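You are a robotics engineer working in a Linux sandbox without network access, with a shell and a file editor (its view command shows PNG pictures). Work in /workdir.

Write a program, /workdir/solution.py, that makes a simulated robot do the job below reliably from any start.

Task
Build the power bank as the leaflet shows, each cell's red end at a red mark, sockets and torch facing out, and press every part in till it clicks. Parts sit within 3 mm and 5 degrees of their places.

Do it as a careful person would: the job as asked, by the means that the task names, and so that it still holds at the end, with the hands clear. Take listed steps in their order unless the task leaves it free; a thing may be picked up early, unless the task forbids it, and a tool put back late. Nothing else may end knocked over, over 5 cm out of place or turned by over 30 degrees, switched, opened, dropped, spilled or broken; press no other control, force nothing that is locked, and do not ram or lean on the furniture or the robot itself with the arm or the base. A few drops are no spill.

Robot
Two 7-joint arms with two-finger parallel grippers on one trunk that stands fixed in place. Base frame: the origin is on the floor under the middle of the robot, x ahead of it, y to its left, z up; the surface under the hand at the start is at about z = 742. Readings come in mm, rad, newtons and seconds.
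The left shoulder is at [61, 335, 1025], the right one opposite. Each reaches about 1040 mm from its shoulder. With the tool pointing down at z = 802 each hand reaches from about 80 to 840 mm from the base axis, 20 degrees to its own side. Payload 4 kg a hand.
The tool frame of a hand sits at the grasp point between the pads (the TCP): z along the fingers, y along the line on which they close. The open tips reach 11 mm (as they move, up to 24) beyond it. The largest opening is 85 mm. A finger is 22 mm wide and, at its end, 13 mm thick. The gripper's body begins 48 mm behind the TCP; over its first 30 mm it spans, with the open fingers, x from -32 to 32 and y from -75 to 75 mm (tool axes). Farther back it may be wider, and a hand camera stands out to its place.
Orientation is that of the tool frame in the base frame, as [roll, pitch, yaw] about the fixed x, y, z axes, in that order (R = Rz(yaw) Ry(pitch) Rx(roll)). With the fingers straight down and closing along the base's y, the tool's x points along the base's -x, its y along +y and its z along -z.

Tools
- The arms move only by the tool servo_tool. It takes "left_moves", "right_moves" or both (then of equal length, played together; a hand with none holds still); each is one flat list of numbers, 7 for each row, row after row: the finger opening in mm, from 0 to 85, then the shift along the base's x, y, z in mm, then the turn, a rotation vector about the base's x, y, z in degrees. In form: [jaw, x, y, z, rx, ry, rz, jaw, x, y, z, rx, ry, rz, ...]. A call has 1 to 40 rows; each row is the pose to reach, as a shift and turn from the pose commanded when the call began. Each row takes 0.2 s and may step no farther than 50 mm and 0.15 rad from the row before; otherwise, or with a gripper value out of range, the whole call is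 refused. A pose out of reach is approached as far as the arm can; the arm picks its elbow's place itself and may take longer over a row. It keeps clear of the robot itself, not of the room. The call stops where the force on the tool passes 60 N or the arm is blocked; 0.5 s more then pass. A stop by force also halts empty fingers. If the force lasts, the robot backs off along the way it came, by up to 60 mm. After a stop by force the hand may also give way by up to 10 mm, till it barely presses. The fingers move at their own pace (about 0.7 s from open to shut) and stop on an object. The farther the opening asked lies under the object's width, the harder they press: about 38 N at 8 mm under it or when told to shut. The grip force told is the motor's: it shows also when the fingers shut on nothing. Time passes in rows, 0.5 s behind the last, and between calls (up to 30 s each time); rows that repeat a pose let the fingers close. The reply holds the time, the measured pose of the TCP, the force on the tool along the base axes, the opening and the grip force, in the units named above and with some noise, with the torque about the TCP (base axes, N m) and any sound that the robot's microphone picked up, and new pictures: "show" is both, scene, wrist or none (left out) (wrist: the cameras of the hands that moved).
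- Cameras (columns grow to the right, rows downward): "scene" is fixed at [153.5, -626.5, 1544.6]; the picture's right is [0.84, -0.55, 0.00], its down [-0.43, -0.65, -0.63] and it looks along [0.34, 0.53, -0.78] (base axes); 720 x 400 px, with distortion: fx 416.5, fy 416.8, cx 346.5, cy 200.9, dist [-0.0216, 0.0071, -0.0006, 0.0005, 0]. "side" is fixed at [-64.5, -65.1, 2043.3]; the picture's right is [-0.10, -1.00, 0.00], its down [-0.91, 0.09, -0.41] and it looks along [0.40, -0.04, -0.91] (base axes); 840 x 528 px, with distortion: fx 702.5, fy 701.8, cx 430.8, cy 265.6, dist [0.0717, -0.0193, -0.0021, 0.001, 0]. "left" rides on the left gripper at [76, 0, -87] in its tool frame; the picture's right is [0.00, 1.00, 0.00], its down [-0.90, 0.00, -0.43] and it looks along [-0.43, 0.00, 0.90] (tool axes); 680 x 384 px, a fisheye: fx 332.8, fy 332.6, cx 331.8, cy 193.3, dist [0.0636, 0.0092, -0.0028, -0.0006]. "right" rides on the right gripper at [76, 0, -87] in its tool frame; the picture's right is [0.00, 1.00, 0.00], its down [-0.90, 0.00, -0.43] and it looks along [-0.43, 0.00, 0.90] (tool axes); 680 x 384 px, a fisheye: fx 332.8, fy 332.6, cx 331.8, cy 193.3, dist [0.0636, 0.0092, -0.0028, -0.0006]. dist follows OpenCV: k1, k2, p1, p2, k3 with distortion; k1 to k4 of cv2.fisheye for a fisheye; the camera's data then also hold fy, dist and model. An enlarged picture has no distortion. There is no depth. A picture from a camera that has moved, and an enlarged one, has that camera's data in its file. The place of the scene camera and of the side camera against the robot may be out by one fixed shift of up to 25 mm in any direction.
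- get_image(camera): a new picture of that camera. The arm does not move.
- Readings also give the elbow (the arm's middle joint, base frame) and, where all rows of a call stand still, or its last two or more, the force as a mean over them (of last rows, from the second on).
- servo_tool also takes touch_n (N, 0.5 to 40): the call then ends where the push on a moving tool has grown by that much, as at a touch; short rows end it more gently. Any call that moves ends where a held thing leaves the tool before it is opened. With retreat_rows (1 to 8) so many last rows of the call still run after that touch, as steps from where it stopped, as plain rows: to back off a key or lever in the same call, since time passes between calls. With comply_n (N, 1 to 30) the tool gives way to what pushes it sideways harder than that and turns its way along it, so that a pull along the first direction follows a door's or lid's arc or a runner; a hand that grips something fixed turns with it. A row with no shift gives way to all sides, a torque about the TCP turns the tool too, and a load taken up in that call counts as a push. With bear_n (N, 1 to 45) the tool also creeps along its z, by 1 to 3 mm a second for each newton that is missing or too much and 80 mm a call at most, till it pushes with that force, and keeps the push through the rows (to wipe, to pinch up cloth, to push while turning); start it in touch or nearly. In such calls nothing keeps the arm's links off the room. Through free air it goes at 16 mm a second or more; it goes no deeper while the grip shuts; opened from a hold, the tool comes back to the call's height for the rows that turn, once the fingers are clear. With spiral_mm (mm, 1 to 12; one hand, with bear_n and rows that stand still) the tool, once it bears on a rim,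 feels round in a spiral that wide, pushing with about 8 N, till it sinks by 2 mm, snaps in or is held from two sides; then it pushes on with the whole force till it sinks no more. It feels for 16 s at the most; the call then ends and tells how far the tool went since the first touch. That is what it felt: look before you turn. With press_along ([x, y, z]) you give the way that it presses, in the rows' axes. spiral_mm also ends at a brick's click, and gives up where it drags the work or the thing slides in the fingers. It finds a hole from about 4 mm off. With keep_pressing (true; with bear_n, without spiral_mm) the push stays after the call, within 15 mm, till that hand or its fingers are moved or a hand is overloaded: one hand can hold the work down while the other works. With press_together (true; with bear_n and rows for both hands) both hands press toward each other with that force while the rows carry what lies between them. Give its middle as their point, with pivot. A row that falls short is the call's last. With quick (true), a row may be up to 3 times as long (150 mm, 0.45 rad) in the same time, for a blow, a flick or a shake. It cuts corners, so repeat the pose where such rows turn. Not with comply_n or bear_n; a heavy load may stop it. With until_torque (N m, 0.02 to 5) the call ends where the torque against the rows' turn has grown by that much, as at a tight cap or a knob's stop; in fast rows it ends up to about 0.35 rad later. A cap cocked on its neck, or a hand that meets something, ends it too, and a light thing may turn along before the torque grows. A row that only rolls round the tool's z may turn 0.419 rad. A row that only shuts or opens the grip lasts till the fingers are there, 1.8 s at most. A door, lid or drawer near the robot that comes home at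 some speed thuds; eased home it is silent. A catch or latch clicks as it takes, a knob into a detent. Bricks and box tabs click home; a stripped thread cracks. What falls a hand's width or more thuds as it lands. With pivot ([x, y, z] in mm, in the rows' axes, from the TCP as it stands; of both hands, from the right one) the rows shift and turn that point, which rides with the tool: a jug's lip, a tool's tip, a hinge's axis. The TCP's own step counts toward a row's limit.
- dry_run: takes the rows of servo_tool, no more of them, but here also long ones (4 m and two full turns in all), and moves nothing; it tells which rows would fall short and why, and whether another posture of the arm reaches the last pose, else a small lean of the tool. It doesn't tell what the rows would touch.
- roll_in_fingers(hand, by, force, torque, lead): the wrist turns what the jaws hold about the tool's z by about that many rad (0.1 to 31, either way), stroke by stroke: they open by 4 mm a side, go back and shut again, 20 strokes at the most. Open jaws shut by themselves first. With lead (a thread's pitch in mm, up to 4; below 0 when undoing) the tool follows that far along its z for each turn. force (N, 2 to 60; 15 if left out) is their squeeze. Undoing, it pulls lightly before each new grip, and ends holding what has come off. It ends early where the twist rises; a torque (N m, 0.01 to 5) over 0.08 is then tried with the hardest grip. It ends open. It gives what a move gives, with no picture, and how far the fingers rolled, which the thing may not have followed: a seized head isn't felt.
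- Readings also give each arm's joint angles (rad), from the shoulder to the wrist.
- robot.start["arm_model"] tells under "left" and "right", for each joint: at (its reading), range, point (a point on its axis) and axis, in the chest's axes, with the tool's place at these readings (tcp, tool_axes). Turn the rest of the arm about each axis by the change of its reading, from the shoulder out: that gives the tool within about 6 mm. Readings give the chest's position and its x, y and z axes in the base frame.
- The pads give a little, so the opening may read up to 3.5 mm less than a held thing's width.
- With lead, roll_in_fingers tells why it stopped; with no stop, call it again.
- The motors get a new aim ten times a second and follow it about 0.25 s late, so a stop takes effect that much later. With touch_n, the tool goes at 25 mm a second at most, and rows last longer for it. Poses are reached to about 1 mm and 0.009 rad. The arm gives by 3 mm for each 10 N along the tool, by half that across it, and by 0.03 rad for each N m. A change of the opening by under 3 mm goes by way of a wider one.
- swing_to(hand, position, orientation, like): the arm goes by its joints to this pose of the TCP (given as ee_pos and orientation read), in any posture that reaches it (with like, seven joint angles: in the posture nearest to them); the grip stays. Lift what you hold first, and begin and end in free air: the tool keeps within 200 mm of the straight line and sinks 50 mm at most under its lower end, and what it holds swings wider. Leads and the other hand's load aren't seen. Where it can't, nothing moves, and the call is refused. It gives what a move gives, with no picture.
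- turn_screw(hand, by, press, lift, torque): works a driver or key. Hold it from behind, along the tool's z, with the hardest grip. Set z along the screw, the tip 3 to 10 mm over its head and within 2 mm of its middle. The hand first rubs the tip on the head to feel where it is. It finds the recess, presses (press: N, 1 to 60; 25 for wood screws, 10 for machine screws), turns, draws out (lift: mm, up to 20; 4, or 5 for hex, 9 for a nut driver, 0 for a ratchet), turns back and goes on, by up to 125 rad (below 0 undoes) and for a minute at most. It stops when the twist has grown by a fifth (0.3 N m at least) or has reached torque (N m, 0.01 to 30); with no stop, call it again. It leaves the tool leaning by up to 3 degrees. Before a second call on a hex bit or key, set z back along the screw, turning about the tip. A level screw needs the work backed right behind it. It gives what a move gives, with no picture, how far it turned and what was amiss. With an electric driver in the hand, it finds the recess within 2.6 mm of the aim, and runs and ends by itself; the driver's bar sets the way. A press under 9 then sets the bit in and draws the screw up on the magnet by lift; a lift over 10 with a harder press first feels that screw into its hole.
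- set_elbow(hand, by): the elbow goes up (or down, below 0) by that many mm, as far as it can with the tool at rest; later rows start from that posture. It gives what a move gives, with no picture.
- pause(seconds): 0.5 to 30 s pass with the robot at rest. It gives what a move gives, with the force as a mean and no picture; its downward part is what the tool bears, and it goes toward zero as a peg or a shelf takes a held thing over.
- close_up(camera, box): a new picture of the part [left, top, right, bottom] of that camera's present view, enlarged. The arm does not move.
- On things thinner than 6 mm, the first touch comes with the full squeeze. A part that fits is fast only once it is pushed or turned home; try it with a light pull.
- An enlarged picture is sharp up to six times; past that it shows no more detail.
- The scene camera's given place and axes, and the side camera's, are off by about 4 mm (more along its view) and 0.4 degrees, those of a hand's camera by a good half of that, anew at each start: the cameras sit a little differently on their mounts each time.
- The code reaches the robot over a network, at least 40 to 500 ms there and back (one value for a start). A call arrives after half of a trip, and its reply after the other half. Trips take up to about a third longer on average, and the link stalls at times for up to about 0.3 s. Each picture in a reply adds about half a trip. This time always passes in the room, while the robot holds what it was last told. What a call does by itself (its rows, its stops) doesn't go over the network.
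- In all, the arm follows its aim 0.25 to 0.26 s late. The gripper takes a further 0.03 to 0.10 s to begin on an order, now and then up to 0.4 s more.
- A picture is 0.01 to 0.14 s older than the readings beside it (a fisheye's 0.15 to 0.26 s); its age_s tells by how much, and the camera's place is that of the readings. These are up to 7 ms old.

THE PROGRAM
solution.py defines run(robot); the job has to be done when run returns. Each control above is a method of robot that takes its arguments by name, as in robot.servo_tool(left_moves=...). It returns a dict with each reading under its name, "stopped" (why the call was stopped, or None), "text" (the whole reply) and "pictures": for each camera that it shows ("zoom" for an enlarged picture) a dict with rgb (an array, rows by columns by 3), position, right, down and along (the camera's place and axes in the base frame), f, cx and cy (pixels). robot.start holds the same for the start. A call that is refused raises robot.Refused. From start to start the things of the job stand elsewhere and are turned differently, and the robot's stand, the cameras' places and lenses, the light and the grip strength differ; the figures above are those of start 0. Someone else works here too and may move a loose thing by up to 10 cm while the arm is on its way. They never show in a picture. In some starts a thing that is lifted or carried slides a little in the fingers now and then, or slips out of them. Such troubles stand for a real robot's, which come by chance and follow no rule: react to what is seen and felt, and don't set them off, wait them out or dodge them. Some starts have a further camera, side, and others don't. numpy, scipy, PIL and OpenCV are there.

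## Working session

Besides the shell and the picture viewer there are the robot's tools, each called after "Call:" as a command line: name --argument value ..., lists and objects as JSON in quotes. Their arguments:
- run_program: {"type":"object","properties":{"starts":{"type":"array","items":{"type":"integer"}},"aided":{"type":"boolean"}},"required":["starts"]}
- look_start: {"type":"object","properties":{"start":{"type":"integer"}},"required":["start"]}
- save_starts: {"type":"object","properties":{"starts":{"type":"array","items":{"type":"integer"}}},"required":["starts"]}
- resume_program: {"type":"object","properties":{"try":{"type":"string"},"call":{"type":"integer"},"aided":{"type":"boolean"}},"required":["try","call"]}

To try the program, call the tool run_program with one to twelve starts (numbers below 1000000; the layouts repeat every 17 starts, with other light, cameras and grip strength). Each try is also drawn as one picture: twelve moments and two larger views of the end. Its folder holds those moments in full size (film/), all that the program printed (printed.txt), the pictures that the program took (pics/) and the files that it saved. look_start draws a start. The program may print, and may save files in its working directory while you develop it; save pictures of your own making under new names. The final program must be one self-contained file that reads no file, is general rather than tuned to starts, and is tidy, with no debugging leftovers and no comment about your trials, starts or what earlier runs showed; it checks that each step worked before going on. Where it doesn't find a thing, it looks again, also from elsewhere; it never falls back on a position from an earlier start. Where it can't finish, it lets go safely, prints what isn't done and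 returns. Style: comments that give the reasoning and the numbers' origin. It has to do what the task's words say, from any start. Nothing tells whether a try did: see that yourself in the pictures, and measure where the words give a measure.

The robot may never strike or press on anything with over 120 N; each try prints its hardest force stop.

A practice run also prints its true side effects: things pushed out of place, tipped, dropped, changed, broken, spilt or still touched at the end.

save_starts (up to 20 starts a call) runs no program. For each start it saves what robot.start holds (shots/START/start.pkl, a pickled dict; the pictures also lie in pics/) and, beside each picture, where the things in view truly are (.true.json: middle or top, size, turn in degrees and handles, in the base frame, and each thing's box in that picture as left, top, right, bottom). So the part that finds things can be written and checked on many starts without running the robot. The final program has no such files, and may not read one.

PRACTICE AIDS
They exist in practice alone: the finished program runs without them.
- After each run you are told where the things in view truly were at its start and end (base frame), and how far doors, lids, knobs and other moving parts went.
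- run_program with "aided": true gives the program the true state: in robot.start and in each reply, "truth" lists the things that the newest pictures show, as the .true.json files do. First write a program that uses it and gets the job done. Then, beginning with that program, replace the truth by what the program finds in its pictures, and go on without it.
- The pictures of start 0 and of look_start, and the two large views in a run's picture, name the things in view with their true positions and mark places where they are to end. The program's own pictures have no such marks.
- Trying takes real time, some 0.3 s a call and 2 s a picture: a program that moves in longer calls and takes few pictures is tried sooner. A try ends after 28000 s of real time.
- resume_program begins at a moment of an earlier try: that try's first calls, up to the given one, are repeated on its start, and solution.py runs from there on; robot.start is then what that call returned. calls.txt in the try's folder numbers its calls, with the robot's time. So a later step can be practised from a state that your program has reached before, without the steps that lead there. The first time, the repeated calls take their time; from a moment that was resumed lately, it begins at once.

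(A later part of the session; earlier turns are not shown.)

Call:
run_program --starts '[262,263,264,265,266,267,268,269]'

```text
start 262: the program ran to its end; ended at 2034 s after 1110 calls; force stops 0; side effects: none; picture: runs/035_start262/film.png
truly, at the start (base frame, mm): blue bottom shell middle [320.0, -58.0, 751.0], turned -94.0 degrees; green cell middle [253.0, 221.0, 751.0], turned -48.0 degrees; green cell middle [393.0, 235.0, 755.0], turned 86.0 degrees; green cell middle [443.0, 232.0, 755.0], turned 86.0 degrees; green cell middle [461.0, 188.0, 755.0], turned -7.0 degrees; grey cell deck middle [405.0, -165.0, 756.0], turned 85.0 degrees; green cell middle [225.0, -58.0, 751.0], turned 134.0 degrees; green cell middle [371.0, 165.0, 757.0], turned -52.0 degrees; green cell middle [334.0, 64.0, 751.0], turned 0.0 degrees; green cell middle [519.0, 84.0, 751.0], turned -170.0 degrees; white board deck middle [521.0, -76.0, 751.0], turned -97.0 degrees; green charger board middle [378.0, -305.0, 747.0], turned -154.0 degrees; black socket block middle [302.0, -428.0, 745.0], turned 116.0 degrees; yellow torch middle [392.0, -43.0, 748.0], turned 104.0 degrees; charge display middle [315.0, -218.0, 747.0], turned 157.0 degrees; blue top shell middle [505.0, -298.0, 752.0], turned -95.0 degrees
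truly, at the end (base frame, mm): blue bottom shell middle [250.0, 64.0, 751.0], turned -83.0 degrees; green cell middle [266.0, 30.0, 776.0], turned -83.0 degrees; green cell middle [266.0, 30.0, 754.0], turned -83.0 degrees; green cell middle [257.0, 100.0, 754.0], turned -84.0 degrees; green cell middle [244.0, 27.0, 754.0], turned -83.0 degrees; grey cell deck middle [250.0, 64.0, 768.0], turned -83.0 degrees; green cell middle [244.0, 27.0, 776.0], turned -83.0 degrees; green cell middle [235.0, 98.0, 754.0], turned -83.0 degrees; green cell middle [257.0, 100.0, 776.0], turned -84.0 degrees; green cell middle [235.0, 98.0, 776.0], turned -83.0 degrees; white board deck middle [250.0, 64.0, 786.0], turned -83.0 degrees; green charger board middle [250.0, 64.0, 794.0], turned -83.0 degrees; black socket block middle [243.0, 122.0, 794.0], turned -82.0 degrees; yellow torch middle [258.0, 4.0, 795.0], turned -83.0 degrees; charge display middle [253.0, 46.0, 799.0], turned -81.0 degrees; blue top shell middle [250.0, 64.0, 799.0], turned -83.0 degrees
(shuffled)
Again, as the part slipped out of the fingers
Again, as the left arm was stopped on its way
Again, as the part slipped out of the fingers
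The power bank is built.

start 263: the program ran to its end; ended at 1535 s after 814 calls; force stops 0; side effects: none; picture: runs/035_start263/film.png
truly, at the start (base frame, mm): blue bottom shell middle [260.0, 45.0, 751.0], turned -100.0 degrees; green cell middle [234.0, 424.0, 749.0], turned 72.0 degrees; green cell middle [312.0, 302.0, 755.0], turned 85.0 degrees; green cell middle [380.0, 421.0, 749.0], turned -7.0 degrees; green cell middle [546.0, 410.0, 750.0], turned 54.0 degrees; grey cell deck middle [396.0, 50.0, 756.0], turned -97.0 degrees; green cell middle [255.0, 217.0, 755.0], turned -95.0 degrees; green cell middle [304.0, 212.0, 755.0], turned -95.0 degrees; green cell middle [356.0, 240.0, 757.0], turned 122.0 degrees; green cell middle [536.0, 227.0, 751.0], turned -125.0 degrees; white board deck middle [520.0, 76.0, 751.0], turned -94.0 degrees; green charger board middle [264.0, -115.0, 747.0], turned -30.0 degrees; black socket block middle [276.0, -218.0, 747.0], turned -81.0 degrees; yellow torch middle [432.0, -73.0, 748.0], turned -120.0 degrees; charge display middle [385.0, -148.0, 747.0], turned 162.0 degrees; blue top shell middle [507.0, -146.0, 752.0], turned -91.0 degrees
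truly, at the end (base frame, mm): blue bottom shell middle [399.0, -274.0, 751.0], turned -8.0 degrees; green cell middle [234.0, 424.0, 749.0], turned 72.0 degrees; green cell middle [366.0, -258.0, 754.0], turned -8.0 degrees; green cell middle [501.0, 343.0, 751.0], turned -9.0 degrees; green cell middle [546.0, 410.0, 750.0], turned 54.0 degrees; grey cell deck middle [461.0, -434.0, 754.0], turned 85.0 degrees; green cell middle [255.0, 217.0, 755.0], turned -95.0 degrees; green cell middle [413.0, -161.0, 751.0], turned 2.0 degrees; green cell middle [362.0, -280.0, 754.0], turned -8.0 degrees; green cell middle [536.0, 227.0, 751.0], turned -125.0 degrees; white board deck middle [373.0, -89.0, 751.0], turned -34.0 degrees; green charger board middle [373.0, -364.0, 745.0], turned -110.0 degrees; black socket block middle [276.0, -217.0, 747.0], turned -81.0 degrees; yellow torch middle [432.0, -73.0, 748.0], turned -120.0 degrees; charge display middle [319.0, -426.0, 745.0], turned -134.0 degrees; blue top shell middle [507.0, -146.0, 752.0], turned -91.0 degrees
(shuffled)
Again, as the views of the bottom shell disagree
Again, as the part slipped out of the fingers
Again, as the part slipped out of the fingers
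Again, as the left arm was stopped on its way
Stopped, as the cell could not be put in. Not put in: cell, cell, grey deck, cell, cell, cell, cell, white deck, board, socket block, torch, display, top shell, button

start 264: the program ran to its end; ended at 1752 s after 945 calls; force stops 0; side effects: none; picture: runs/035_start264/film.png
truly, at the start (base frame, mm): blue bottom shell middle [356.0, -22.0, 751.0], turned -72.0 degrees; green cell middle [291.0, 313.0, 755.0], turned 94.0 degrees; green cell middle [344.0, 272.0, 757.0], turned 61.0 degrees; green cell middle [416.0, 284.0, 755.0], turned 93.0 degrees; green cell middle [591.0, 232.0, 751.0], turned 169.0 degrees; grey cell deck middle [554.0, -102.0, 756.0], turned -155.0 degrees; green cell middle [282.0, 107.0, 751.0], turned -166.0 degrees; green cell middle [371.0, 191.0, 755.0], turned -87.0 degrees; green cell middle [421.0, 194.0, 755.0], turned -87.0 degrees; green cell middle [438.0, 69.0, 751.0], turned 80.0 degrees; white board deck middle [586.0, 65.0, 751.0], turned -62.0 degrees; green charger board middle [346.0, -395.0, 745.0], turned -18.0 degrees; black socket block middle [563.0, -218.0, 747.0], turned -173.0 degrees; yellow torch middle [372.0, -215.0, 748.0], turned -5.0 degrees; charge display middle [457.0, -6.0, 747.0], turned 145.0 degrees; blue top shell middle [536.0, -335.0, 752.0], turned -150.0 degrees
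truly, at the end (base frame, mm): blue bottom shell middle [394.0, -281.0, 751.0], turned 37.0 degrees; green cell middle [291.0, 313.0, 755.0], turned 94.0 degrees; green cell middle [551.0, 297.0, 751.0], turned 3.0 degrees; green cell middle [372.0, -311.0, 776.0], turned 37.0 degrees; green cell middle [591.0, 232.0, 751.0], turned 169.0 degrees; grey cell deck middle [394.0, -281.0, 768.0], turned 37.0 degrees; green cell middle [359.0, -294.0, 754.0], turned 38.0 degrees; green cell middle [415.0, -251.0, 754.0], turned 36.0 degrees; green cell middle [429.0, -269.0, 754.0], turned 37.0 degrees; green cell middle [372.0, -311.0, 754.0], turned 37.0 degrees; white board deck middle [586.0, 65.0, 751.0], turned -62.0 degrees; green charger board middle [399.0, -449.0, 745.0], turned -71.0 degrees; black socket block middle [464.0, 3.0, 747.0], turned -151.0 degrees; yellow torch middle [539.0, -245.0, 748.0], turned -108.0 degrees; charge display middle [507.0, -4.0, 747.0], turned 156.0 degrees; blue top shell middle [525.0, -382.0, 751.0], turned 50.0 degrees
Again, as the bottom shell was not felt
(shuffled)
Again, as the part slipped out of the fingers
Again, as the part slipped out of the fingers
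Again, as the left arm was stopped on its way
Again, as the part slipped out of the fingers
Again, as the left arm was stopped on its way
Stopped, as the cell could not be put in. Not put in: cell, cell, cell, white deck, board, socket block, torch, display, top shell, button

start 265: the program ran to its end; ended at 2841 s after 1555 calls; force stops 0; side effects: none; picture: runs/035_start265/film.png
truly, at the start (base frame, mm): blue bottom shell middle [326.0, 0.0, 751.0], turned -94.0 degrees; green cell middle [228.0, 314.0, 751.0], turned 91.0 degrees; green cell middle [330.0, 260.0, 755.0], turned 90.0 degrees; green cell middle [402.0, 286.0, 755.0], turned 84.0 degrees; green cell middle [491.0, 230.0, 751.0], turned -39.0 degrees; grey cell deck middle [407.0, 3.0, 756.0], turned -89.0 degrees; green cell middle [241.0, 18.0, 751.0], turned -10.0 degrees; green cell middle [305.0, 96.0, 751.0], turned 155.0 degrees; green cell middle [380.0, 170.0, 755.0], turned -90.0 degrees; green cell middle [430.0, 170.0, 755.0], turned 90.0 degrees; white board deck middle [538.0, 49.0, 751.0], turned -91.0 degrees; green charger board middle [315.0, -257.0, 747.0], turned 138.0 degrees; black socket block middle [462.0, -392.0, 745.0], turned 125.0 degrees; yellow torch middle [299.0, -144.0, 748.0], turned 17.0 degrees; charge display middle [299.0, -342.0, 747.0], turned -137.0 degrees; blue top shell middle [512.0, -184.0, 752.0], turned -102.0 degrees
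truly, at the end (base frame, mm): blue bottom shell middle [423.0, -274.0, 751.0], turned 70.0 degrees; green cell middle [424.0, -236.0, 776.0], turned 69.0 degrees; green cell middle [421.0, -311.0, 776.0], turned 70.0 degrees; green cell middle [400.0, -303.0, 776.0], turned 69.0 degrees; green cell middle [445.0, -244.0, 776.0], turned 70.0 degrees; grey cell deck middle [423.0, -274.0, 768.0], turned 70.0 degrees; green cell middle [400.0, -303.0, 754.0], turned 69.0 degrees; green cell middle [445.0, -244.0, 754.0], turned 70.0 degrees; green cell middle [424.0, -236.0, 754.0], turned 70.0 degrees; green cell middle [421.0, -311.0, 754.0], turned 70.0 degrees; white board deck middle [423.0, -274.0, 786.0], turned 70.0 degrees; green charger board middle [423.0, -274.0, 794.0], turned 70.0 degrees; black socket block middle [403.0, -329.0, 794.0], turned 70.0 degrees; charge display middle [429.0, -257.0, 799.0], turned 70.0 degrees; blue top shell middle [423.0, -274.0, 799.0], turned 70.0 degrees; orange button middle [415.0, -287.0, 812.0], turned 160.0 degrees
(shuffled)
Again, as the fingers met something beside the display
Again, as the fingers met something beside the display
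Again, as the fingers met something beside the display
Again, as the button has not clicked in
Again, as the button has not clicked in
Again, as the button has not clicked in
Again, as the fingers met something beside the button
Again, as the button is not where it was
Again, as the button is not where it was
Again, as the button is not where it was
Again, as the fingers met something beside the button
Again, as the button is not where it was
Again, as the button has not clicked in
Again, as the button is not where it was
Again, as the fingers met something beside the button
Stopped, as the button could not be put in. Not put in: button

start 266: the program ran to its end; ended at 2066 s after 1092 calls; force stops 0; side effects: none; picture: runs/035_start266/film.png
truly, at the start (base frame, mm): blue bottom shell middle [392.0, 18.0, 751.0], turned 159.0 degrees; green cell middle [353.0, 315.0, 755.0], turned -15.0 degrees; green cell middle [428.0, 267.0, 755.0], turned 87.0 degrees; green cell middle [496.0, 274.0, 757.0], turned 120.0 degrees; green cell middle [625.0, 149.0, 751.0], turned -154.0 degrees; grey cell deck middle [510.0, -10.0, 756.0], turned -90.0 degrees; green cell middle [343.0, 163.0, 755.0], turned -133.0 degrees; green cell middle [415.0, 188.0, 758.0], turned -110.0 degrees; green cell middle [474.0, 175.0, 755.0], turned -93.0 degrees; green cell middle [585.0, 123.0, 751.0], turned 110.0 degrees; white board deck middle [620.0, -116.0, 751.0], turned 96.0 degrees; green charger board middle [370.0, -116.0, 747.0], turned -90.0 degrees; black socket block middle [656.0, 49.0, 747.0], turned 63.0 degrees; yellow torch middle [376.0, -287.0, 748.0], turned 86.0 degrees; charge display middle [353.0, -427.0, 745.0], turned -67.0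 degrees; blue top shell middle [458.0, -282.0, 752.0], turned 68.0 degrees
truly, at the end (base frame, mm): blue bottom shell middle [529.0, -203.0, 751.0], turned -61.0 degrees; green cell middle [556.0, -228.0, 776.0], turned -60.0 degrees; green cell middle [537.0, -239.0, 776.0], turned -61.0 degrees; green cell middle [522.0, -166.0, 776.0], turned -60.0 degrees; green cell middle [537.0, -239.0, 754.0], turned -61.0 degrees; grey cell deck middle [529.0, -203.0, 768.0], turned -61.0 degrees; green cell middle [522.0, -166.0, 754.0], turned -62.0 degrees; green cell middle [502.0, -177.0, 754.0], turned -61.0 degrees; green cell middle [502.0, -177.0, 776.0], turned -61.0 degrees; green cell middle [556.0, -228.0, 754.0], turned -62.0 degrees; white board deck middle [529.0, -203.0, 786.0], turned -61.0 degrees; green charger board middle [529.0, -203.0, 794.0], turned -61.0 degrees; black socket block middle [501.0, -151.0, 794.0], turned -61.0 degrees; yellow torch middle [558.0, -255.0, 795.0], turned -64.0 degrees; charge display middle [538.0, -218.0, 799.0], turned -61.0 degrees; blue top shell middle [529.0, -203.0, 799.0], turned -61.0 degrees
(shuffled)
Again, as the part slipped out of the fingers
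Again, as the part slipped out of the fingers
The power bank is built.

start 267: the program ran to its end; ended at 2065 s after 1062 calls; force stops 0; side effects: none; picture: runs/035_start267/film.png
truly, at the start (base frame, mm): blue bottom shell middle [406.0, 22.0, 751.0], turned -75.0 degrees; green cell middle [397.0, 347.0, 755.0], turned 96.0 degrees; green cell middle [424.0, 363.0, 755.0], turned 85.0 degrees; green cell middle [473.0, 358.0, 755.0], turned 84.0 degrees; green cell middle [603.0, 252.0, 751.0], turned -88.0 degrees; grey cell deck middle [518.0, 72.0, 756.0], turned -98.0 degrees; green cell middle [375.0, 140.0, 751.0], turned -18.0 degrees; green cell middle [437.0, 230.0, 755.0], turned 78.0 degrees; green cell middle [465.0, 269.0, 755.0], turned -96.0 degrees; green cell middle [587.0, 215.0, 751.0], turned 108.0 degrees; white board deck middle [634.0, 81.0, 751.0], turned -104.0 degrees; green charger board middle [562.0, -312.0, 747.0], turned -64.0 degrees; black socket block middle [443.0, -111.0, 747.0], turned 173.0 degrees; yellow torch middle [373.0, -184.0, 748.0], turned -64.0 degrees; charge display middle [389.0, -233.0, 747.0], turned -10.0 degrees; blue top shell middle [591.0, -179.0, 752.0], turned -54.0 degrees
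truly, at the end (base frame, mm): blue bottom shell middle [418.0, -27.0, 751.0], turned 159.0 degrees; green cell middle [381.0, -24.0, 776.0], turned 158.0 degrees; green cell middle [389.0, -4.0, 776.0], turned 158.0 degrees; green cell middle [455.0, -29.0, 754.0], turned 159.0 degrees; green cell middle [455.0, -29.0, 776.0], turned 159.0 degrees; grey cell deck middle [418.0, -27.0, 768.0], turned 159.0 degrees; green cell middle [381.0, -24.0, 754.0], turned 159.0 degrees; green cell middle [447.0, -50.0, 754.0], turned 160.0 degrees; green cell middle [389.0, -4.0, 755.0], turned 159.0 degrees; green cell middle [447.0, -50.0, 776.0], turned 159.0 degrees; white board deck middle [418.0, -27.0, 786.0], turned 159.0 degrees; green charger board middle [418.0, -27.0, 794.0], turned 159.0 degrees; black socket block middle [473.0, -48.0, 794.0], turned 159.0 degrees; charge display middle [401.0, -20.0, 799.0], turned 159.0 degrees; blue top shell middle [418.0, -27.0, 799.0], turned 159.0 degrees; orange button middle [446.0, -38.0, 809.0], turned -54.0 degrees
(shuffled)
The power bank is built.

start 268: the program ran to its end; ended at 2147 s after 982 calls; force stops 0; side effects: none; picture: runs/035_start268/film.png
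truly, at the start (base frame, mm): blue bottom shell middle [324.0, -35.0, 751.0], turned 10.0 degrees; green cell middle [347.0, 275.0, 755.0], turned -85.0 degrees; green cell middle [397.0, 279.0, 755.0], turned 95.0 degrees; green cell middle [458.0, 285.0, 758.0], turned 26.0 degrees; green cell middle [606.0, 149.0, 751.0], turned -104.0 degrees; grey cell deck middle [445.0, -17.0, 756.0], turned -89.0 degrees; green cell middle [291.0, 186.0, 751.0], turned 90.0 degrees; green cell middle [384.0, 157.0, 755.0], turned 95.0 degrees; green cell middle [500.0, 215.0, 758.0], turned -16.0 degrees; green cell middle [513.0, 98.0, 751.0], turned 155.0 degrees; white board deck middle [595.0, 12.0, 751.0], turned -91.0 degrees; green charger board middle [482.0, -245.0, 747.0], turned 178.0 degrees; black socket block middle [371.0, -319.0, 747.0], turned -137.0 degrees; yellow torch middle [317.0, -138.0, 748.0], turned 55.0 degrees; charge display middle [383.0, -372.0, 746.0], turned 136.0 degrees; blue top shell middle [541.0, -163.0, 752.0], turned -172.0 degrees
truly, at the end (base frame, mm): blue bottom shell middle [396.0, -144.0, 751.0], turned -59.0 degrees; green cell middle [388.0, -108.0, 776.0], turned -60.0 degrees; green cell middle [405.0, -180.0, 776.0], turned -59.0 degrees; green cell middle [369.0, -119.0, 776.0], turned -59.0 degrees; green cell middle [424.0, -169.0, 776.0], turned -59.0 degrees; grey cell deck middle [396.0, -144.0, 768.0], turned -59.0 degrees; green cell middle [424.0, -169.0, 754.0], turned -59.0 degrees; green cell middle [369.0, -119.0, 754.0], turned -59.0 degrees; green cell middle [405.0, -180.0, 754.0], turned -60.0 degrees; green cell middle [388.0, -108.0, 754.0], turned -59.0 degrees; white board deck middle [396.0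, -144.0, 786.0], turned -59.0 degrees; green charger board middle [396.0, -144.0, 794.0], turned -59.0 degrees; black socket block middle [366.0, -93.0, 794.0], turned -59.0 degrees; yellow torch middle [427.0, -196.0, 795.0], turned -59.0 degrees; charge display middle [406.0, -160.0, 799.0], turned -59.0 degrees; blue top shell middle [396.0, -144.0, 799.0], turned -59.0 degrees
(shuffled)
The power bank is built.

start 269: the program ran to its end; ended at 1858 s after 1019 calls; force stops 0; side effects: none; picture: runs/035_start269/film.png
truly, at the start (base frame, mm): blue bottom shell middle [397.0, -96.0, 751.0], turned -95.0 degrees; green cell middle [334.0, 234.0, 753.0], turned 164.0 degrees; green cell middle [466.0, 323.0, 749.0], turned 6.0 degrees; green cell middle [480.0, 210.0, 755.0], turned 90.0 degrees; green cell middle [552.0, 265.0, 754.0], turned -136.0 degrees; grey cell deck middle [664.0, 135.0, 756.0], turned -104.0 degrees; green cell middle [346.0, 134.0, 754.0], turned 57.0 degrees; green cell middle [430.0, 120.0, 755.0], turned -90.0 degrees; green cell middle [480.0, 120.0, 755.0], turned -90.0 degrees; green cell middle [597.0, 59.0, 751.0], turned 52.0 degrees; white board deck middle [635.0, -67.0, 751.0], turned -88.0 degrees; green charger board middle [597.0, -392.0, 747.0], turned 156.0 degrees; black socket block middle [439.0, 11.0, 747.0], turned -64.0 degrees; yellow torch middle [558.0, -122.0, 748.0], turned 170.0 degrees; charge display middle [553.0, -322.0, 747.0], turned 20.0 degrees; blue top shell middle [417.0, -268.0, 752.0], turned 177.0 degrees
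truly, at the end (base frame, mm): blue bottom shell middle [447.0, -85.0, 751.0], turned 60.0 degrees; green cell middle [420.0, -110.0, 776.0], turned 60.0 degrees; green cell middle [475.0, -60.0, 776.0], turned 61.0 degrees; green cell middle [455.0, -49.0, 754.0], turned 60.0 degrees; green cell middle [440.0, -121.0, 776.0], turned 60.0 degrees; grey cell deck middle [447.0, -85.0, 768.0], turned 60.0 degrees; green cell middle [440.0, -121.0, 754.0], turned 60.0 degrees; green cell middle [420.0, -110.0, 754.0], turned 60.0 degrees; green cell middle [455.0, -49.0, 776.0], turned 60.0 degrees; green cell middle [475.0, -60.0, 754.0], turned 60.0 degrees; white board deck middle [447.0, -85.0, 786.0], turned 60.0 degrees; green charger board middle [447.0, -85.0, 794.0], turned 60.0 degrees; black socket block middle [418.0, -136.0, 794.0], turned 61.0 degrees; yellow torch middle [477.0, -33.0, 795.0], turned 60.0 degrees; charge display middle [456.0, -69.0, 799.0], turned 60.0 degrees; blue top shell middle [447.0, -85.0, 799.0], turned 60.0 degrees
(shuffled)
The power bank is built.
```

```bash
cd /workdir; cat dev/hooks.py | head -130; for s in 263 264; do echo == $s; grep -n "TROUBLE\|SHUFFLED\|PUT\|HEARD" runs/035_start$s/trace.txt | cut -c1-170; done
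```

```text
# ======== development only
import pickle as _pk, time as _tm, traceback as _tb
np.set_printoptions(precision=2, suppress=True, linewidth=200)
_L = open('trace.txt', 'w'); _FITS = []; _S = dict(n=0, clock=0, pics=0, job=None)
def _log(*a):
    _L.write(f"[{_S['n']} {_S['clock']:.0f}] " + ' '.join(str(x) for x in a) + '\n'); _L.flush()
def _p(T): return f"{T[:3,3]} y{yaw_of(T):.1f} t{np.degrees(np.arccos(np.clip(abs(T[2,2]),0,1))):.1f}"
def _name(solids):
    return next((k for k, v in SHAPES.items() if v is solids), 'stack')
class _Rec:
    def __init__(s, robot):
        s._r = robot; s.start = robot.start; s.Refused = robot.Refused; s.log = []
    def __getattr__(s, n):
        f = getattr(s._r, n)
        def call(**k):
            r = f(**k); _S['n'] += 1; _S['clock'] = r.get('clock', _S['clock'])
            for p in (r.get('pictures') or {}).values(): p['call'] = _S['n']
            if r.get('truth'): _S['truth'] = r['truth']
            s.log.append((n, k, {a: b for a, b in r.items() if a not in ('pictures', 'text')}))
            if r.get('heard'): _log('   HEARD', r['heard'])
            if r.get('stopped') and 'as much as was asked' not in r['stopped']: _log('   STOPPED', r['stopped'])
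            return r
        return call
_fit = fit_edges
def fit_edges(solids, guess, pictures, spread, reaches=(7, 4, 2, 1.2), around=()):
    T, e = _fit(solids, guess, pictures, spread, reaches, around); d = inverse(guess) @ T; m = e * pictures[0].likeness(solids, T, around); k = dict(around=around)
    _log('   fit', _name(solids), f'm{m:.2f} e{e:.2f}', _p(T), 'd', d[:3, 3], turn_of(d), 'pic', [p.data.get('call') for p in pictures])
    _FITS.append(dict(name=_name(solids), solids=solids, guess=guess, T=T, m=m, spread=spread, around=k.get('around', ()), pics=[({a: b for a, b in p.data.items() if a != 'rgb'}, p.place, p.hidden_by, p.gain) for p in pictures]))
    return T, e
def _wrap(cls, name, before=None, after=None):
    f = getattr(cls, name, None)
    if f is None: return
    def g(self, *a, **k):
        if before: before(self, *a, **k)
        try: r = f(self, *a, **k)
        except Trouble as e:
            if not getattr(e, 'told', 0): _log('TROUBLE in', name, e); e.told = 1
            raise
        if after: after(self, r, *a, **k)
        return r
    setattr(cls, name, g)
_wrap(Job, 'install', lambda s, attempt: _log('=====', *s.table.todo[0], 'try', attempt, 'fast', s.fastened, len(s.table.built)))
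for _n in 'pick carry place secure recover set_aside find find_stack press_home let_go nudge reseat'.split():
    _wrap(Job, _n, lambda s, *a, _n=_n, **k: _log(_n), (lambda s, r, *a, **k: _log('  left', r)) if _n == 'press_home' else None)
_wrap(Job, 'plan', after=lambda s, g, *a, **k: _log('  plan', g[1].side, np.array(g[2], float).round(1), _p(g[0].pose), 'ov', round(overlap(g[0].pose @ holding(g[0].kind, g[2]), opening_for(g[0].kind, g[2]), s.table.obstacles(g[0])), 1), 'tool', g[1].unfold(g[0].pose @ holding(g[0].kind, g[2]))[3:].round()))
_wrap(Job, 'travel', lambda s, goal: s.arm.load and _log('   to', _p(goal), 'risk', s.table.risk(s.arm.load[0])[s.table.index(np.linspace(s.arm.aim[:3, 3], goal[:3, 3], 10))].round(1)))
_wrap(Job, 'feel_level', after=lambda s, r: _log('level', s.table.level))
_wrap(Job, 'prepare', after=lambda s, r: _log('stock', s.table.back, [(t.kind, *t.pose[:3, 3].round().astype(int).tolist()) for t in s.table.loose]))
_wrap(Arm, 'calibrate', after=lambda s, r, *a: _log('mount', s.side, s.mount[:3, 3], _p(r)))
_wrap(Arm, 'feel', after=lambda s, r, goal, force, pace: _log('   feel', force, 'touch' if r else 'free', 'tool-goal', (s.tool - goal)[:3, 3], 'z', round(s.tool[2, 3], 2), 'F', s.read('force')))
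_wrap(Arm, 'settle', lambda s, *a, **k: _S.update(n0=_S['n']), lambda s, r, goal, within: _log('   settle', within, 'n', _S['n'] - _S['n0'], (s.tool - goal)[:3, 3], turn_of(s.tool @ inverse(goal))))
_wrap(Arm, 'grip', after=lambda s, r, jaw: _log('   grip', round(jaw), s.read('opening'), 'F', s.read('force')))
_wrap(Arm, 'go', after=lambda s, r, *a, **k: (norm((s.tool - s.aim)[:3, 3]) > 3 or abs(s.joints[6]) > 165 or norm(s.read('force')) > 5) and _log('   go', s.side, (s.tool - s.aim)[:3, 3], s.joints.round(), 'F', s.read('force')))
_wrap(Arm, 'tidy', lambda s: _S.update(q=s.joints, n1=_S['n'], e=s.read('elbow')), lambda s, r: _S['n'] > _S['n1'] and _log('   tidy', _S['n'] - _S['n1'], _S['q'].round(), s.joints.round(), _S['e'].round()))
_wrap(Job, 'check_both', after=lambda s, r: _log('  seated', _p(s.seated(s.table.todo[0][1])), 'load', _p(s.arm.load[1])))
def _truth():
    return [(t['name'], *map(int, t['centre']), t['tilt']) for t in _S.get('truth', []) if t['tilt'] > 3 or t['centre'][2] > 759]
_wrap(Table, 'scan', lambda s, *a, **k: _S.update(old=list(s.loose)), lambda s, r, *a, **k: _log('  scan -', [t.kind for t in _S['old'] if t not in s.loose], '+', [(t.kind, _p(t.pose)) for t in s.loose if t not in _S['old']]))
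_run = run
def run(robot):
    robot = _Rec(robot); t0 = _tm.time(); c0 = _tm.process_time()
    try: _run(robot)
    except Exception:
        _log(_tb.format_exc()); print(_tb.format_exc()[-600:])
    finally:
        _log('real', round(_tm.time() - t0), 'cpu', round(_tm.process_time() - c0)); _pk.dump((robot.log, _FITS), open('log.pkl', 'wb'))
== 263
106:[143 252] PUT bottom shell [ 395.69 -269.49  741.8 ] y-9.6 t0.0 gap 38
140:[182 348] PUT grey deck [ 461.61 -433.94  741.8 ] y84.6 t0.0 gap 55
159:[201 395] PUT display [ 318.43 -425.25  741.8 ] y-133.9 t0.0 gap 104
177:[218 437] TROUBLE in pick the fingers met something beside the torch
194:[239 473] PUT button [ 290.47 -236.94  741.8 ] y92.4 t0.0 gap 10
210:[256 511] PUT board [ 372.55 -363.66  741.8 ] y-109.9 t0.0 gap 25
227:[276 562] PUT cell [ 270.13 -104.23  741.8 ] y-30.8 t0.0 gap 32
243:[294 611] PUT cell [ 527.92 -419.47  741.8 ] y86.2 t0.0 gap 30
249:[302 646] SHUFFLED
328:[404 802] TROUBLE in calibrate the views of the bottom shell disagree
428:[521 988] TROUBLE in go the part slipped out of the fingers
472:[568 1079]    HEARD snap
507:[604 1152]    HEARD snap
689:[780 1474] TROUBLE in feel the part slipped out of the fingers
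692:[781 1475] TROUBLE in go the left arm was stopped on its way
== 264
7:[14 53] TROUBLE in feel_level the bottom shell was not felt
113:[154 273] PUT bottom shell [ 391.27 -274.87  741.5 ] y37.5 t0.0 gap 22
130:[173 320] PUT grey deck [ 327.46 -137.88  741.5 ] y-96.6 t0.0 gap 21
147:[190 358] PUT top shell [ 524.2  -382.18  741.5 ] y49.5 t0.0 gap 79
165:[208 398] PUT torch [ 539.24 -244.07  741.5 ] y-108.3 t0.0 gap 13
182:[226 442] PUT display [507.25  -5.15 741.5 ] y156.2 t0.0 gap 58
198:[242 477] PUT board [ 399.22 -448.26  741.5 ] y-71.4 t0.0 gap 47
217:[260 511] PUT socket block [464.26   3.1  741.5 ] y-151.0 t0.0 gap 12
235:[278 552] PUT cell [501.12  41.41 741.5 ] y-3.2 t0.0 gap 16
252:[295 592] PUT cell [445.95  68.94 741.5 ] y60.1 t0.0 gap 19
257:[300 616] SHUFFLED
391:[473 893]    HEARD snap
411:[492 932] TROUBLE in go the part slipped out of the fingers
449:[535 998]    HEARD snap
484:[573 1074]    HEARD snap
521:[615 1154]    HEARD snap
550:[647 1217]    HEARD snap
568:[664 1247] TROUBLE in go the part slipped out of the fingers
571:[665 1248] TROUBLE in go the left arm was stopped on its way
640:[741 1388]    HEARD snap
656:[757 1419] TROUBLE in go the part slipped out of the fingers
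659:[758 1420] TROUBLE in go the left arm was stopped on its way
```

```bash
cd /workdir; tail -50 runs/035_start263/trace.txt | cut -c1-220; echo; tail -40 runs/035_start264/trace.txt | cut -c1-220
```

```text
[761 1442]    feel 3 touch tool-goal [-0.55  0.65  7.71] z 765.7 F [ 0.1 -0.4  1. ]
[761 1442] let_go
[762 1444]    grip 72 72.1 F [ 0.2 -1.1  0.5]
[763 1445] ===== cell (35.5, -11, 2.7) try 9 fast 2 2
[763 1445] pick
[763 1445]   plan left [15. 90.  0.  6.  0.  0.  0.  1.] [501.48 344.62 741.31] y-7.4 t0.1 ov 0.0 tool [-0. -0. 81.]
[767 1451]    fit cell m0.93 e0.99 [501.21 344.72 740.76] y-7.4 t0.4 d [-0.29  0.07 -0.55] [-0.   -0.35 -0.  ] pic [767]
[767 1451]   plan left [15. 90.  0.  6.  0.  0.  0.  1.] [501.21 344.72 740.76] y-7.4 t0.4 ov 0.0 tool [-0. -0. 81.]
[769 1456]    feel 5 free tool-goal [ 1.08 -0.67 -0.66] z 790.7 F [-0.9 -0.4 -0.8]
[772 1460]    settle 1.2 n 3 [0.08 0.03 0.14] [0.29 0.03 0.12]
[774 1461]    fit cell m0.89 e0.99 [501.26 344.74 740.92] y-7.9 t0.6 d [0.05 0.03 0.16] [-0.   -0.13 -0.48] pic [774]
[774 1461]    fit cell m0.89 e0.99 [501.06 344.72 740.97] y-7.4 t0.2 d [-0.19 -0.05  0.05] [0.   0.74 0.53] pic [774, 767]
[774 1461]    settle 1 n 0 [-0.31  0.1   0.03] [ 0.21 -0.58  0.07]
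[775 1464]    feel 4 free tool-goal [ 0.17 -0.51 -1.67] z 761.9 F [ 0.1 -0.2 -0.1]
[776 1465]    grip 0 64.8 F [0.3 0.  0.1]
[777 1467] set_aside
[777 1467]    to [510.   340.   802.62] y-97.9 t0.1 risk [0.3 0.3 0.3 0.4 0.4 0.4 0.3 0.3 0.3 0.3]
[778 1470]    to [501.94 343.54 796.04] y-97.4 t0.0 risk [0.3 0.3 0.3 0.3 0.3 0.3 0.4 0.3 0.3 0.3]
[780 1474] TROUBLE in feel the part slipped out of the fingers
[780 1474] recover
[781 1475]    STOPPED stopped in row 2 (left hand): the held thing left the tool; the commanded pose is now the measured one
[781 1475] TROUBLE in go the left arm was stopped on its way
[781 1475] recover
[786 1481]    fit stack m0.00 e0.00 [ 398.85 -273.95  741.6 ] y-8.3 t0.0 d [ 0. -0.  0.] [0. 0. 0.] pic [786]
[792 1485]    fit cell m0.91 e1.00 [509.09 344.27 740.69] y-8.8 t0.1 d [ 0.23  2.07 -0.91] [-0.    0.07  1.15] pic [792]
[792 1485]    fit cell m0.18 e0.79 [498.24 346.04 740.43] y170.8 t1.3 d [-0.64 -1.93 -1.17] [0.   1.34 0.77] pic [792]
[792 1485]    fit cell m0.05 e0.25 [509.23 344.1  741.2 ] y171.1 t0.2 d [-0.41 -1.92 -0.4 ] [0.   0.22 1.08] pic [792]
[792 1485]   scan - [] + [('cell', '[509.09 344.27 740.69] y-8.8 t0.1')]
[794 1492]    tidy 1 [ 30.  42. -33.  74.  22.  71.  74.] [42. 38. -8. 74.  5. 69. 87.] [ 306.  198. 1342.]
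[796 1493]    fit stack m0.85 e0.93 [ 398.68 -273.14  741.76] y-8.3 t0.0 d [-0.29  0.78  0.16] [-0.   -0.01 -0.08] pic [796]
[798 1495]   scan - [] + []
[798 1495] ===== cell (35.5, -11, 2.7) try 11 fast 2 2
[798 1495] pick
[798 1495]   plan left [15. 90.  0.  6.  0.  0.  0.  1.] [509.09 344.27 740.69] y-8.8 t0.1 ov 0.0 tool [ 0.  0. 80.]
[801 1503]    fit cell m0.92 e0.99 [508.94 344.51 740.38] y-8.9 t0.1 d [-0.18  0.21 -0.32] [-0.   -0.01 -0.02] pic [801]
[801 1503]   plan left [15. 90.  0.  6.  0.  0.  0.  1.] [508.94 344.51 740.38] y-8.9 t0.1 ov 0.0 tool [ 0.  0. 80.]
[802 1505]    go left [-1.14  0.91 -2.78] [  0.  34.   3. 103.  -3.  44. 104.] F [ 0.5 -0.4 -0.9]
[803 1508]    feel 5 free tool-goal [-0.59  0.2  -0.78] z 790.2 F [ 0.5  0.6 -0.1]
[803 1508]    settle 1.2 n 0 [-0.59  0.2  -0.78] [-0.23  0.36 -0.14]
[805 1509]    fit cell m0.87 e0.99 [509.36 344.44 740.81] y-9.4 t0.6 d [0.42 0.   0.43] [-0.   -0.7  -0.55] pic [805]
[805 1509]    fit cell m0.88 e0.99 [509.07 344.42 740.91] y-8.9 t0.1 d [-0.27 -0.07  0.1 ] [0.   0.77 0.54] pic [805, 801]
[805 1509]    settle 1 n 0 [-0.69  0.3  -1.21] [-0.24  0.29 -0.13]
[806 1512]    feel 4 free tool-goal [-0.22 -0.21 -0.01] z 763.5 F [-0.4  0.2  0.2]
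[807 1514]    grip 0 65.2 F [ 0.1 -0.4  0.1]
[808 1515] set_aside
[808 1515]    to [501.93 343.56 796.59] y-99.0 t0.0 risk [0.4 0.4 0.4 0.4 0.4 0.4 0.4 0.3 0.3 0.3]
[810 1522]    feel 3 touch tool-goal [-0.33 -0.56  7.31] z 763.9 F [-0.5 -1.1  0.7]
[810 1522] let_go
[811 1523]    grip 72 72.1 F [ 0.3 -1.   0.1]
[814 1536] real 1052 cpu 115

[908 1677] set_aside
[908 1677]    to [549.98 296.28 795.86] y-86.6 t0.0 risk [0.4 0.4 0.4 0.4 0.4 0.4 0.4 0.4 0.4 0.4]
[910 1684]    feel 3 touch tool-goal [0.02 0.72 7.64] z 763.5 F [-0.5  0.1  0.3]
[910 1684] let_go
[911 1685]    grip 72 72.1 F [-0.2  0.5  0.7]
[912 1686] ===== cell (-35.5, 11, 24.8) try 10 fast 6 6
[912 1686] pick
[912 1686]   plan left [15. 90.  0.  6.  0.  0.  0.  1.] [550.05 296.74 740.94] y3.4 t0.1 ov 0.0 tool [ 0. -0. 98.]
[915 1691]    fit cell m0.94 e1.00 [549.63 296.51 740.43] y3.3 t0.7 d [-0.44 -0.21 -0.51] [-0.   -0.6  -0.02] pic [915]
[915 1691]   plan left [15. 90.  0.  6.  0.  0.  0.  1.] [549.63 296.51 740.43] y3.3 t0.7 ov 0.0 tool [ 0. -1. 98.]
[917 1696]    feel 5 free tool-goal [-0.22  0.03 -0.22] z 790.8 F [-0.5  0.  -0.3]
[917 1696]    settle 1.2 n 0 [-0.22  0.03 -0.22] [0.09 0.49 0.14]
[920 1698]    fit cell m0.86 e0.98 [549.69 296.83 740.7 ] y2.7 t1.2 d [0.09 0.32 0.27] [-0.   -0.53 -0.68] pic [920]
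[920 1698]    fit cell m0.86 e0.98 [549.43 296.41 741.2 ] y3.4 t0.2 d [-0.27 -0.41  0.51] [0.   1.02 0.69] pic [920, 915]
[920 1698]    settle 1 n 0 [-0.35 -0.2  -0.7 ] [0.11 0.01 0.13]
[921 1701]    feel 4 free tool-goal [-0.25  0.59 -0.7 ] z 763.1 F [-0.2 -0.3 -0.2]
[922 1702]    grip 0 64.9 F [0.1 0.6 0. ]
[923 1704] set_aside
[923 1704]    to [549.97 296.48 795.7 ] y-86.5 t0.0 risk [0.4 0.4 0.4 0.4 0.4 0.4 0.4 0.4 0.4 0.4]
[925 1711]    feel 3 touch tool-goal [-0.77 -0.78  7.8 ] z 763.5 F [ 0.4 -0.5  0. ]
[925 1711] let_go
[926 1712]    grip 72 72.2 F [-0.4 -0.1  0.1]
[927 1713] ===== cell (-35.5, 11, 24.8) try 11 fast 6 6
[927 1713] pick
[927 1713]   plan left [15. 90.  0.  6.  0.  0.  0.  1.] [549.15 295.19 741.1 ] y3.5 t0.2 ov 0.0 tool [-0.  0. 98.]
[931 1719]    fit cell m0.94 e1.00 [549.04 294.98 740.41] y3.2 t1.1 d [-0.12 -0.2  -0.69] [-0.   -1.27 -0.25] pic [931]
[931 1719]   plan left [15. 90.  0.  6.  0.  0.  0.  1.] [549.04 294.98 740.41] y3.2 t1.1 ov 0.0 tool [ 0. -1. 98.]
[933 1724]    feel 5 free tool-goal [0.3  0.37 0.4 ] z 791.4 F [-0.4 -0.8 -0.1]
[933 1724]    settle 1.2 n 0 [0.3  0.37 0.4 ] [-0.01  0.17  0.36]
[936 1726]    fit cell m0.85 e0.97 [549.03 295.2  740.51] y2.8 t1.1 d [-0.    0.22  0.1 ] [ 0.   -0.05 -0.44] pic [936]
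[936 1726]    fit cell m0.86 e0.99 [548.85 294.93 740.85] y3.3 t0.4 d [-0.18 -0.26  0.35] [0.   0.71 0.47] pic [936, 931]
[936 1726]    settle 1 n 0 [0.01 0.39 0.35] [ 0.03 -0.48  0.34]
[937 1729]    feel 4 free tool-goal [ 0.11 -0.02  0.25] z 763.7 F [ 0.6 -0.6  0.1]
[938 1731]    grip 0 64.8 F [ 0.5 -0.5  1.2]
[939 1732] set_aside
[939 1732]    to [550.   296.04 796.35] y-86.4 t0.0 risk [0.4 0.4 0.4 0.4 0.4 0.4 0.4 0.4 0.4 0.4]
[941 1739]    feel 3 touch tool-goal [0.7  1.16 7.55] z 763.9 F [ 0.   0.3 -0.1]
[941 1739] let_go
[942 1740]    grip 72 72.0 F [ 0.  -0.2  0.7]
[945 1752] real 1188 cpu 106
```

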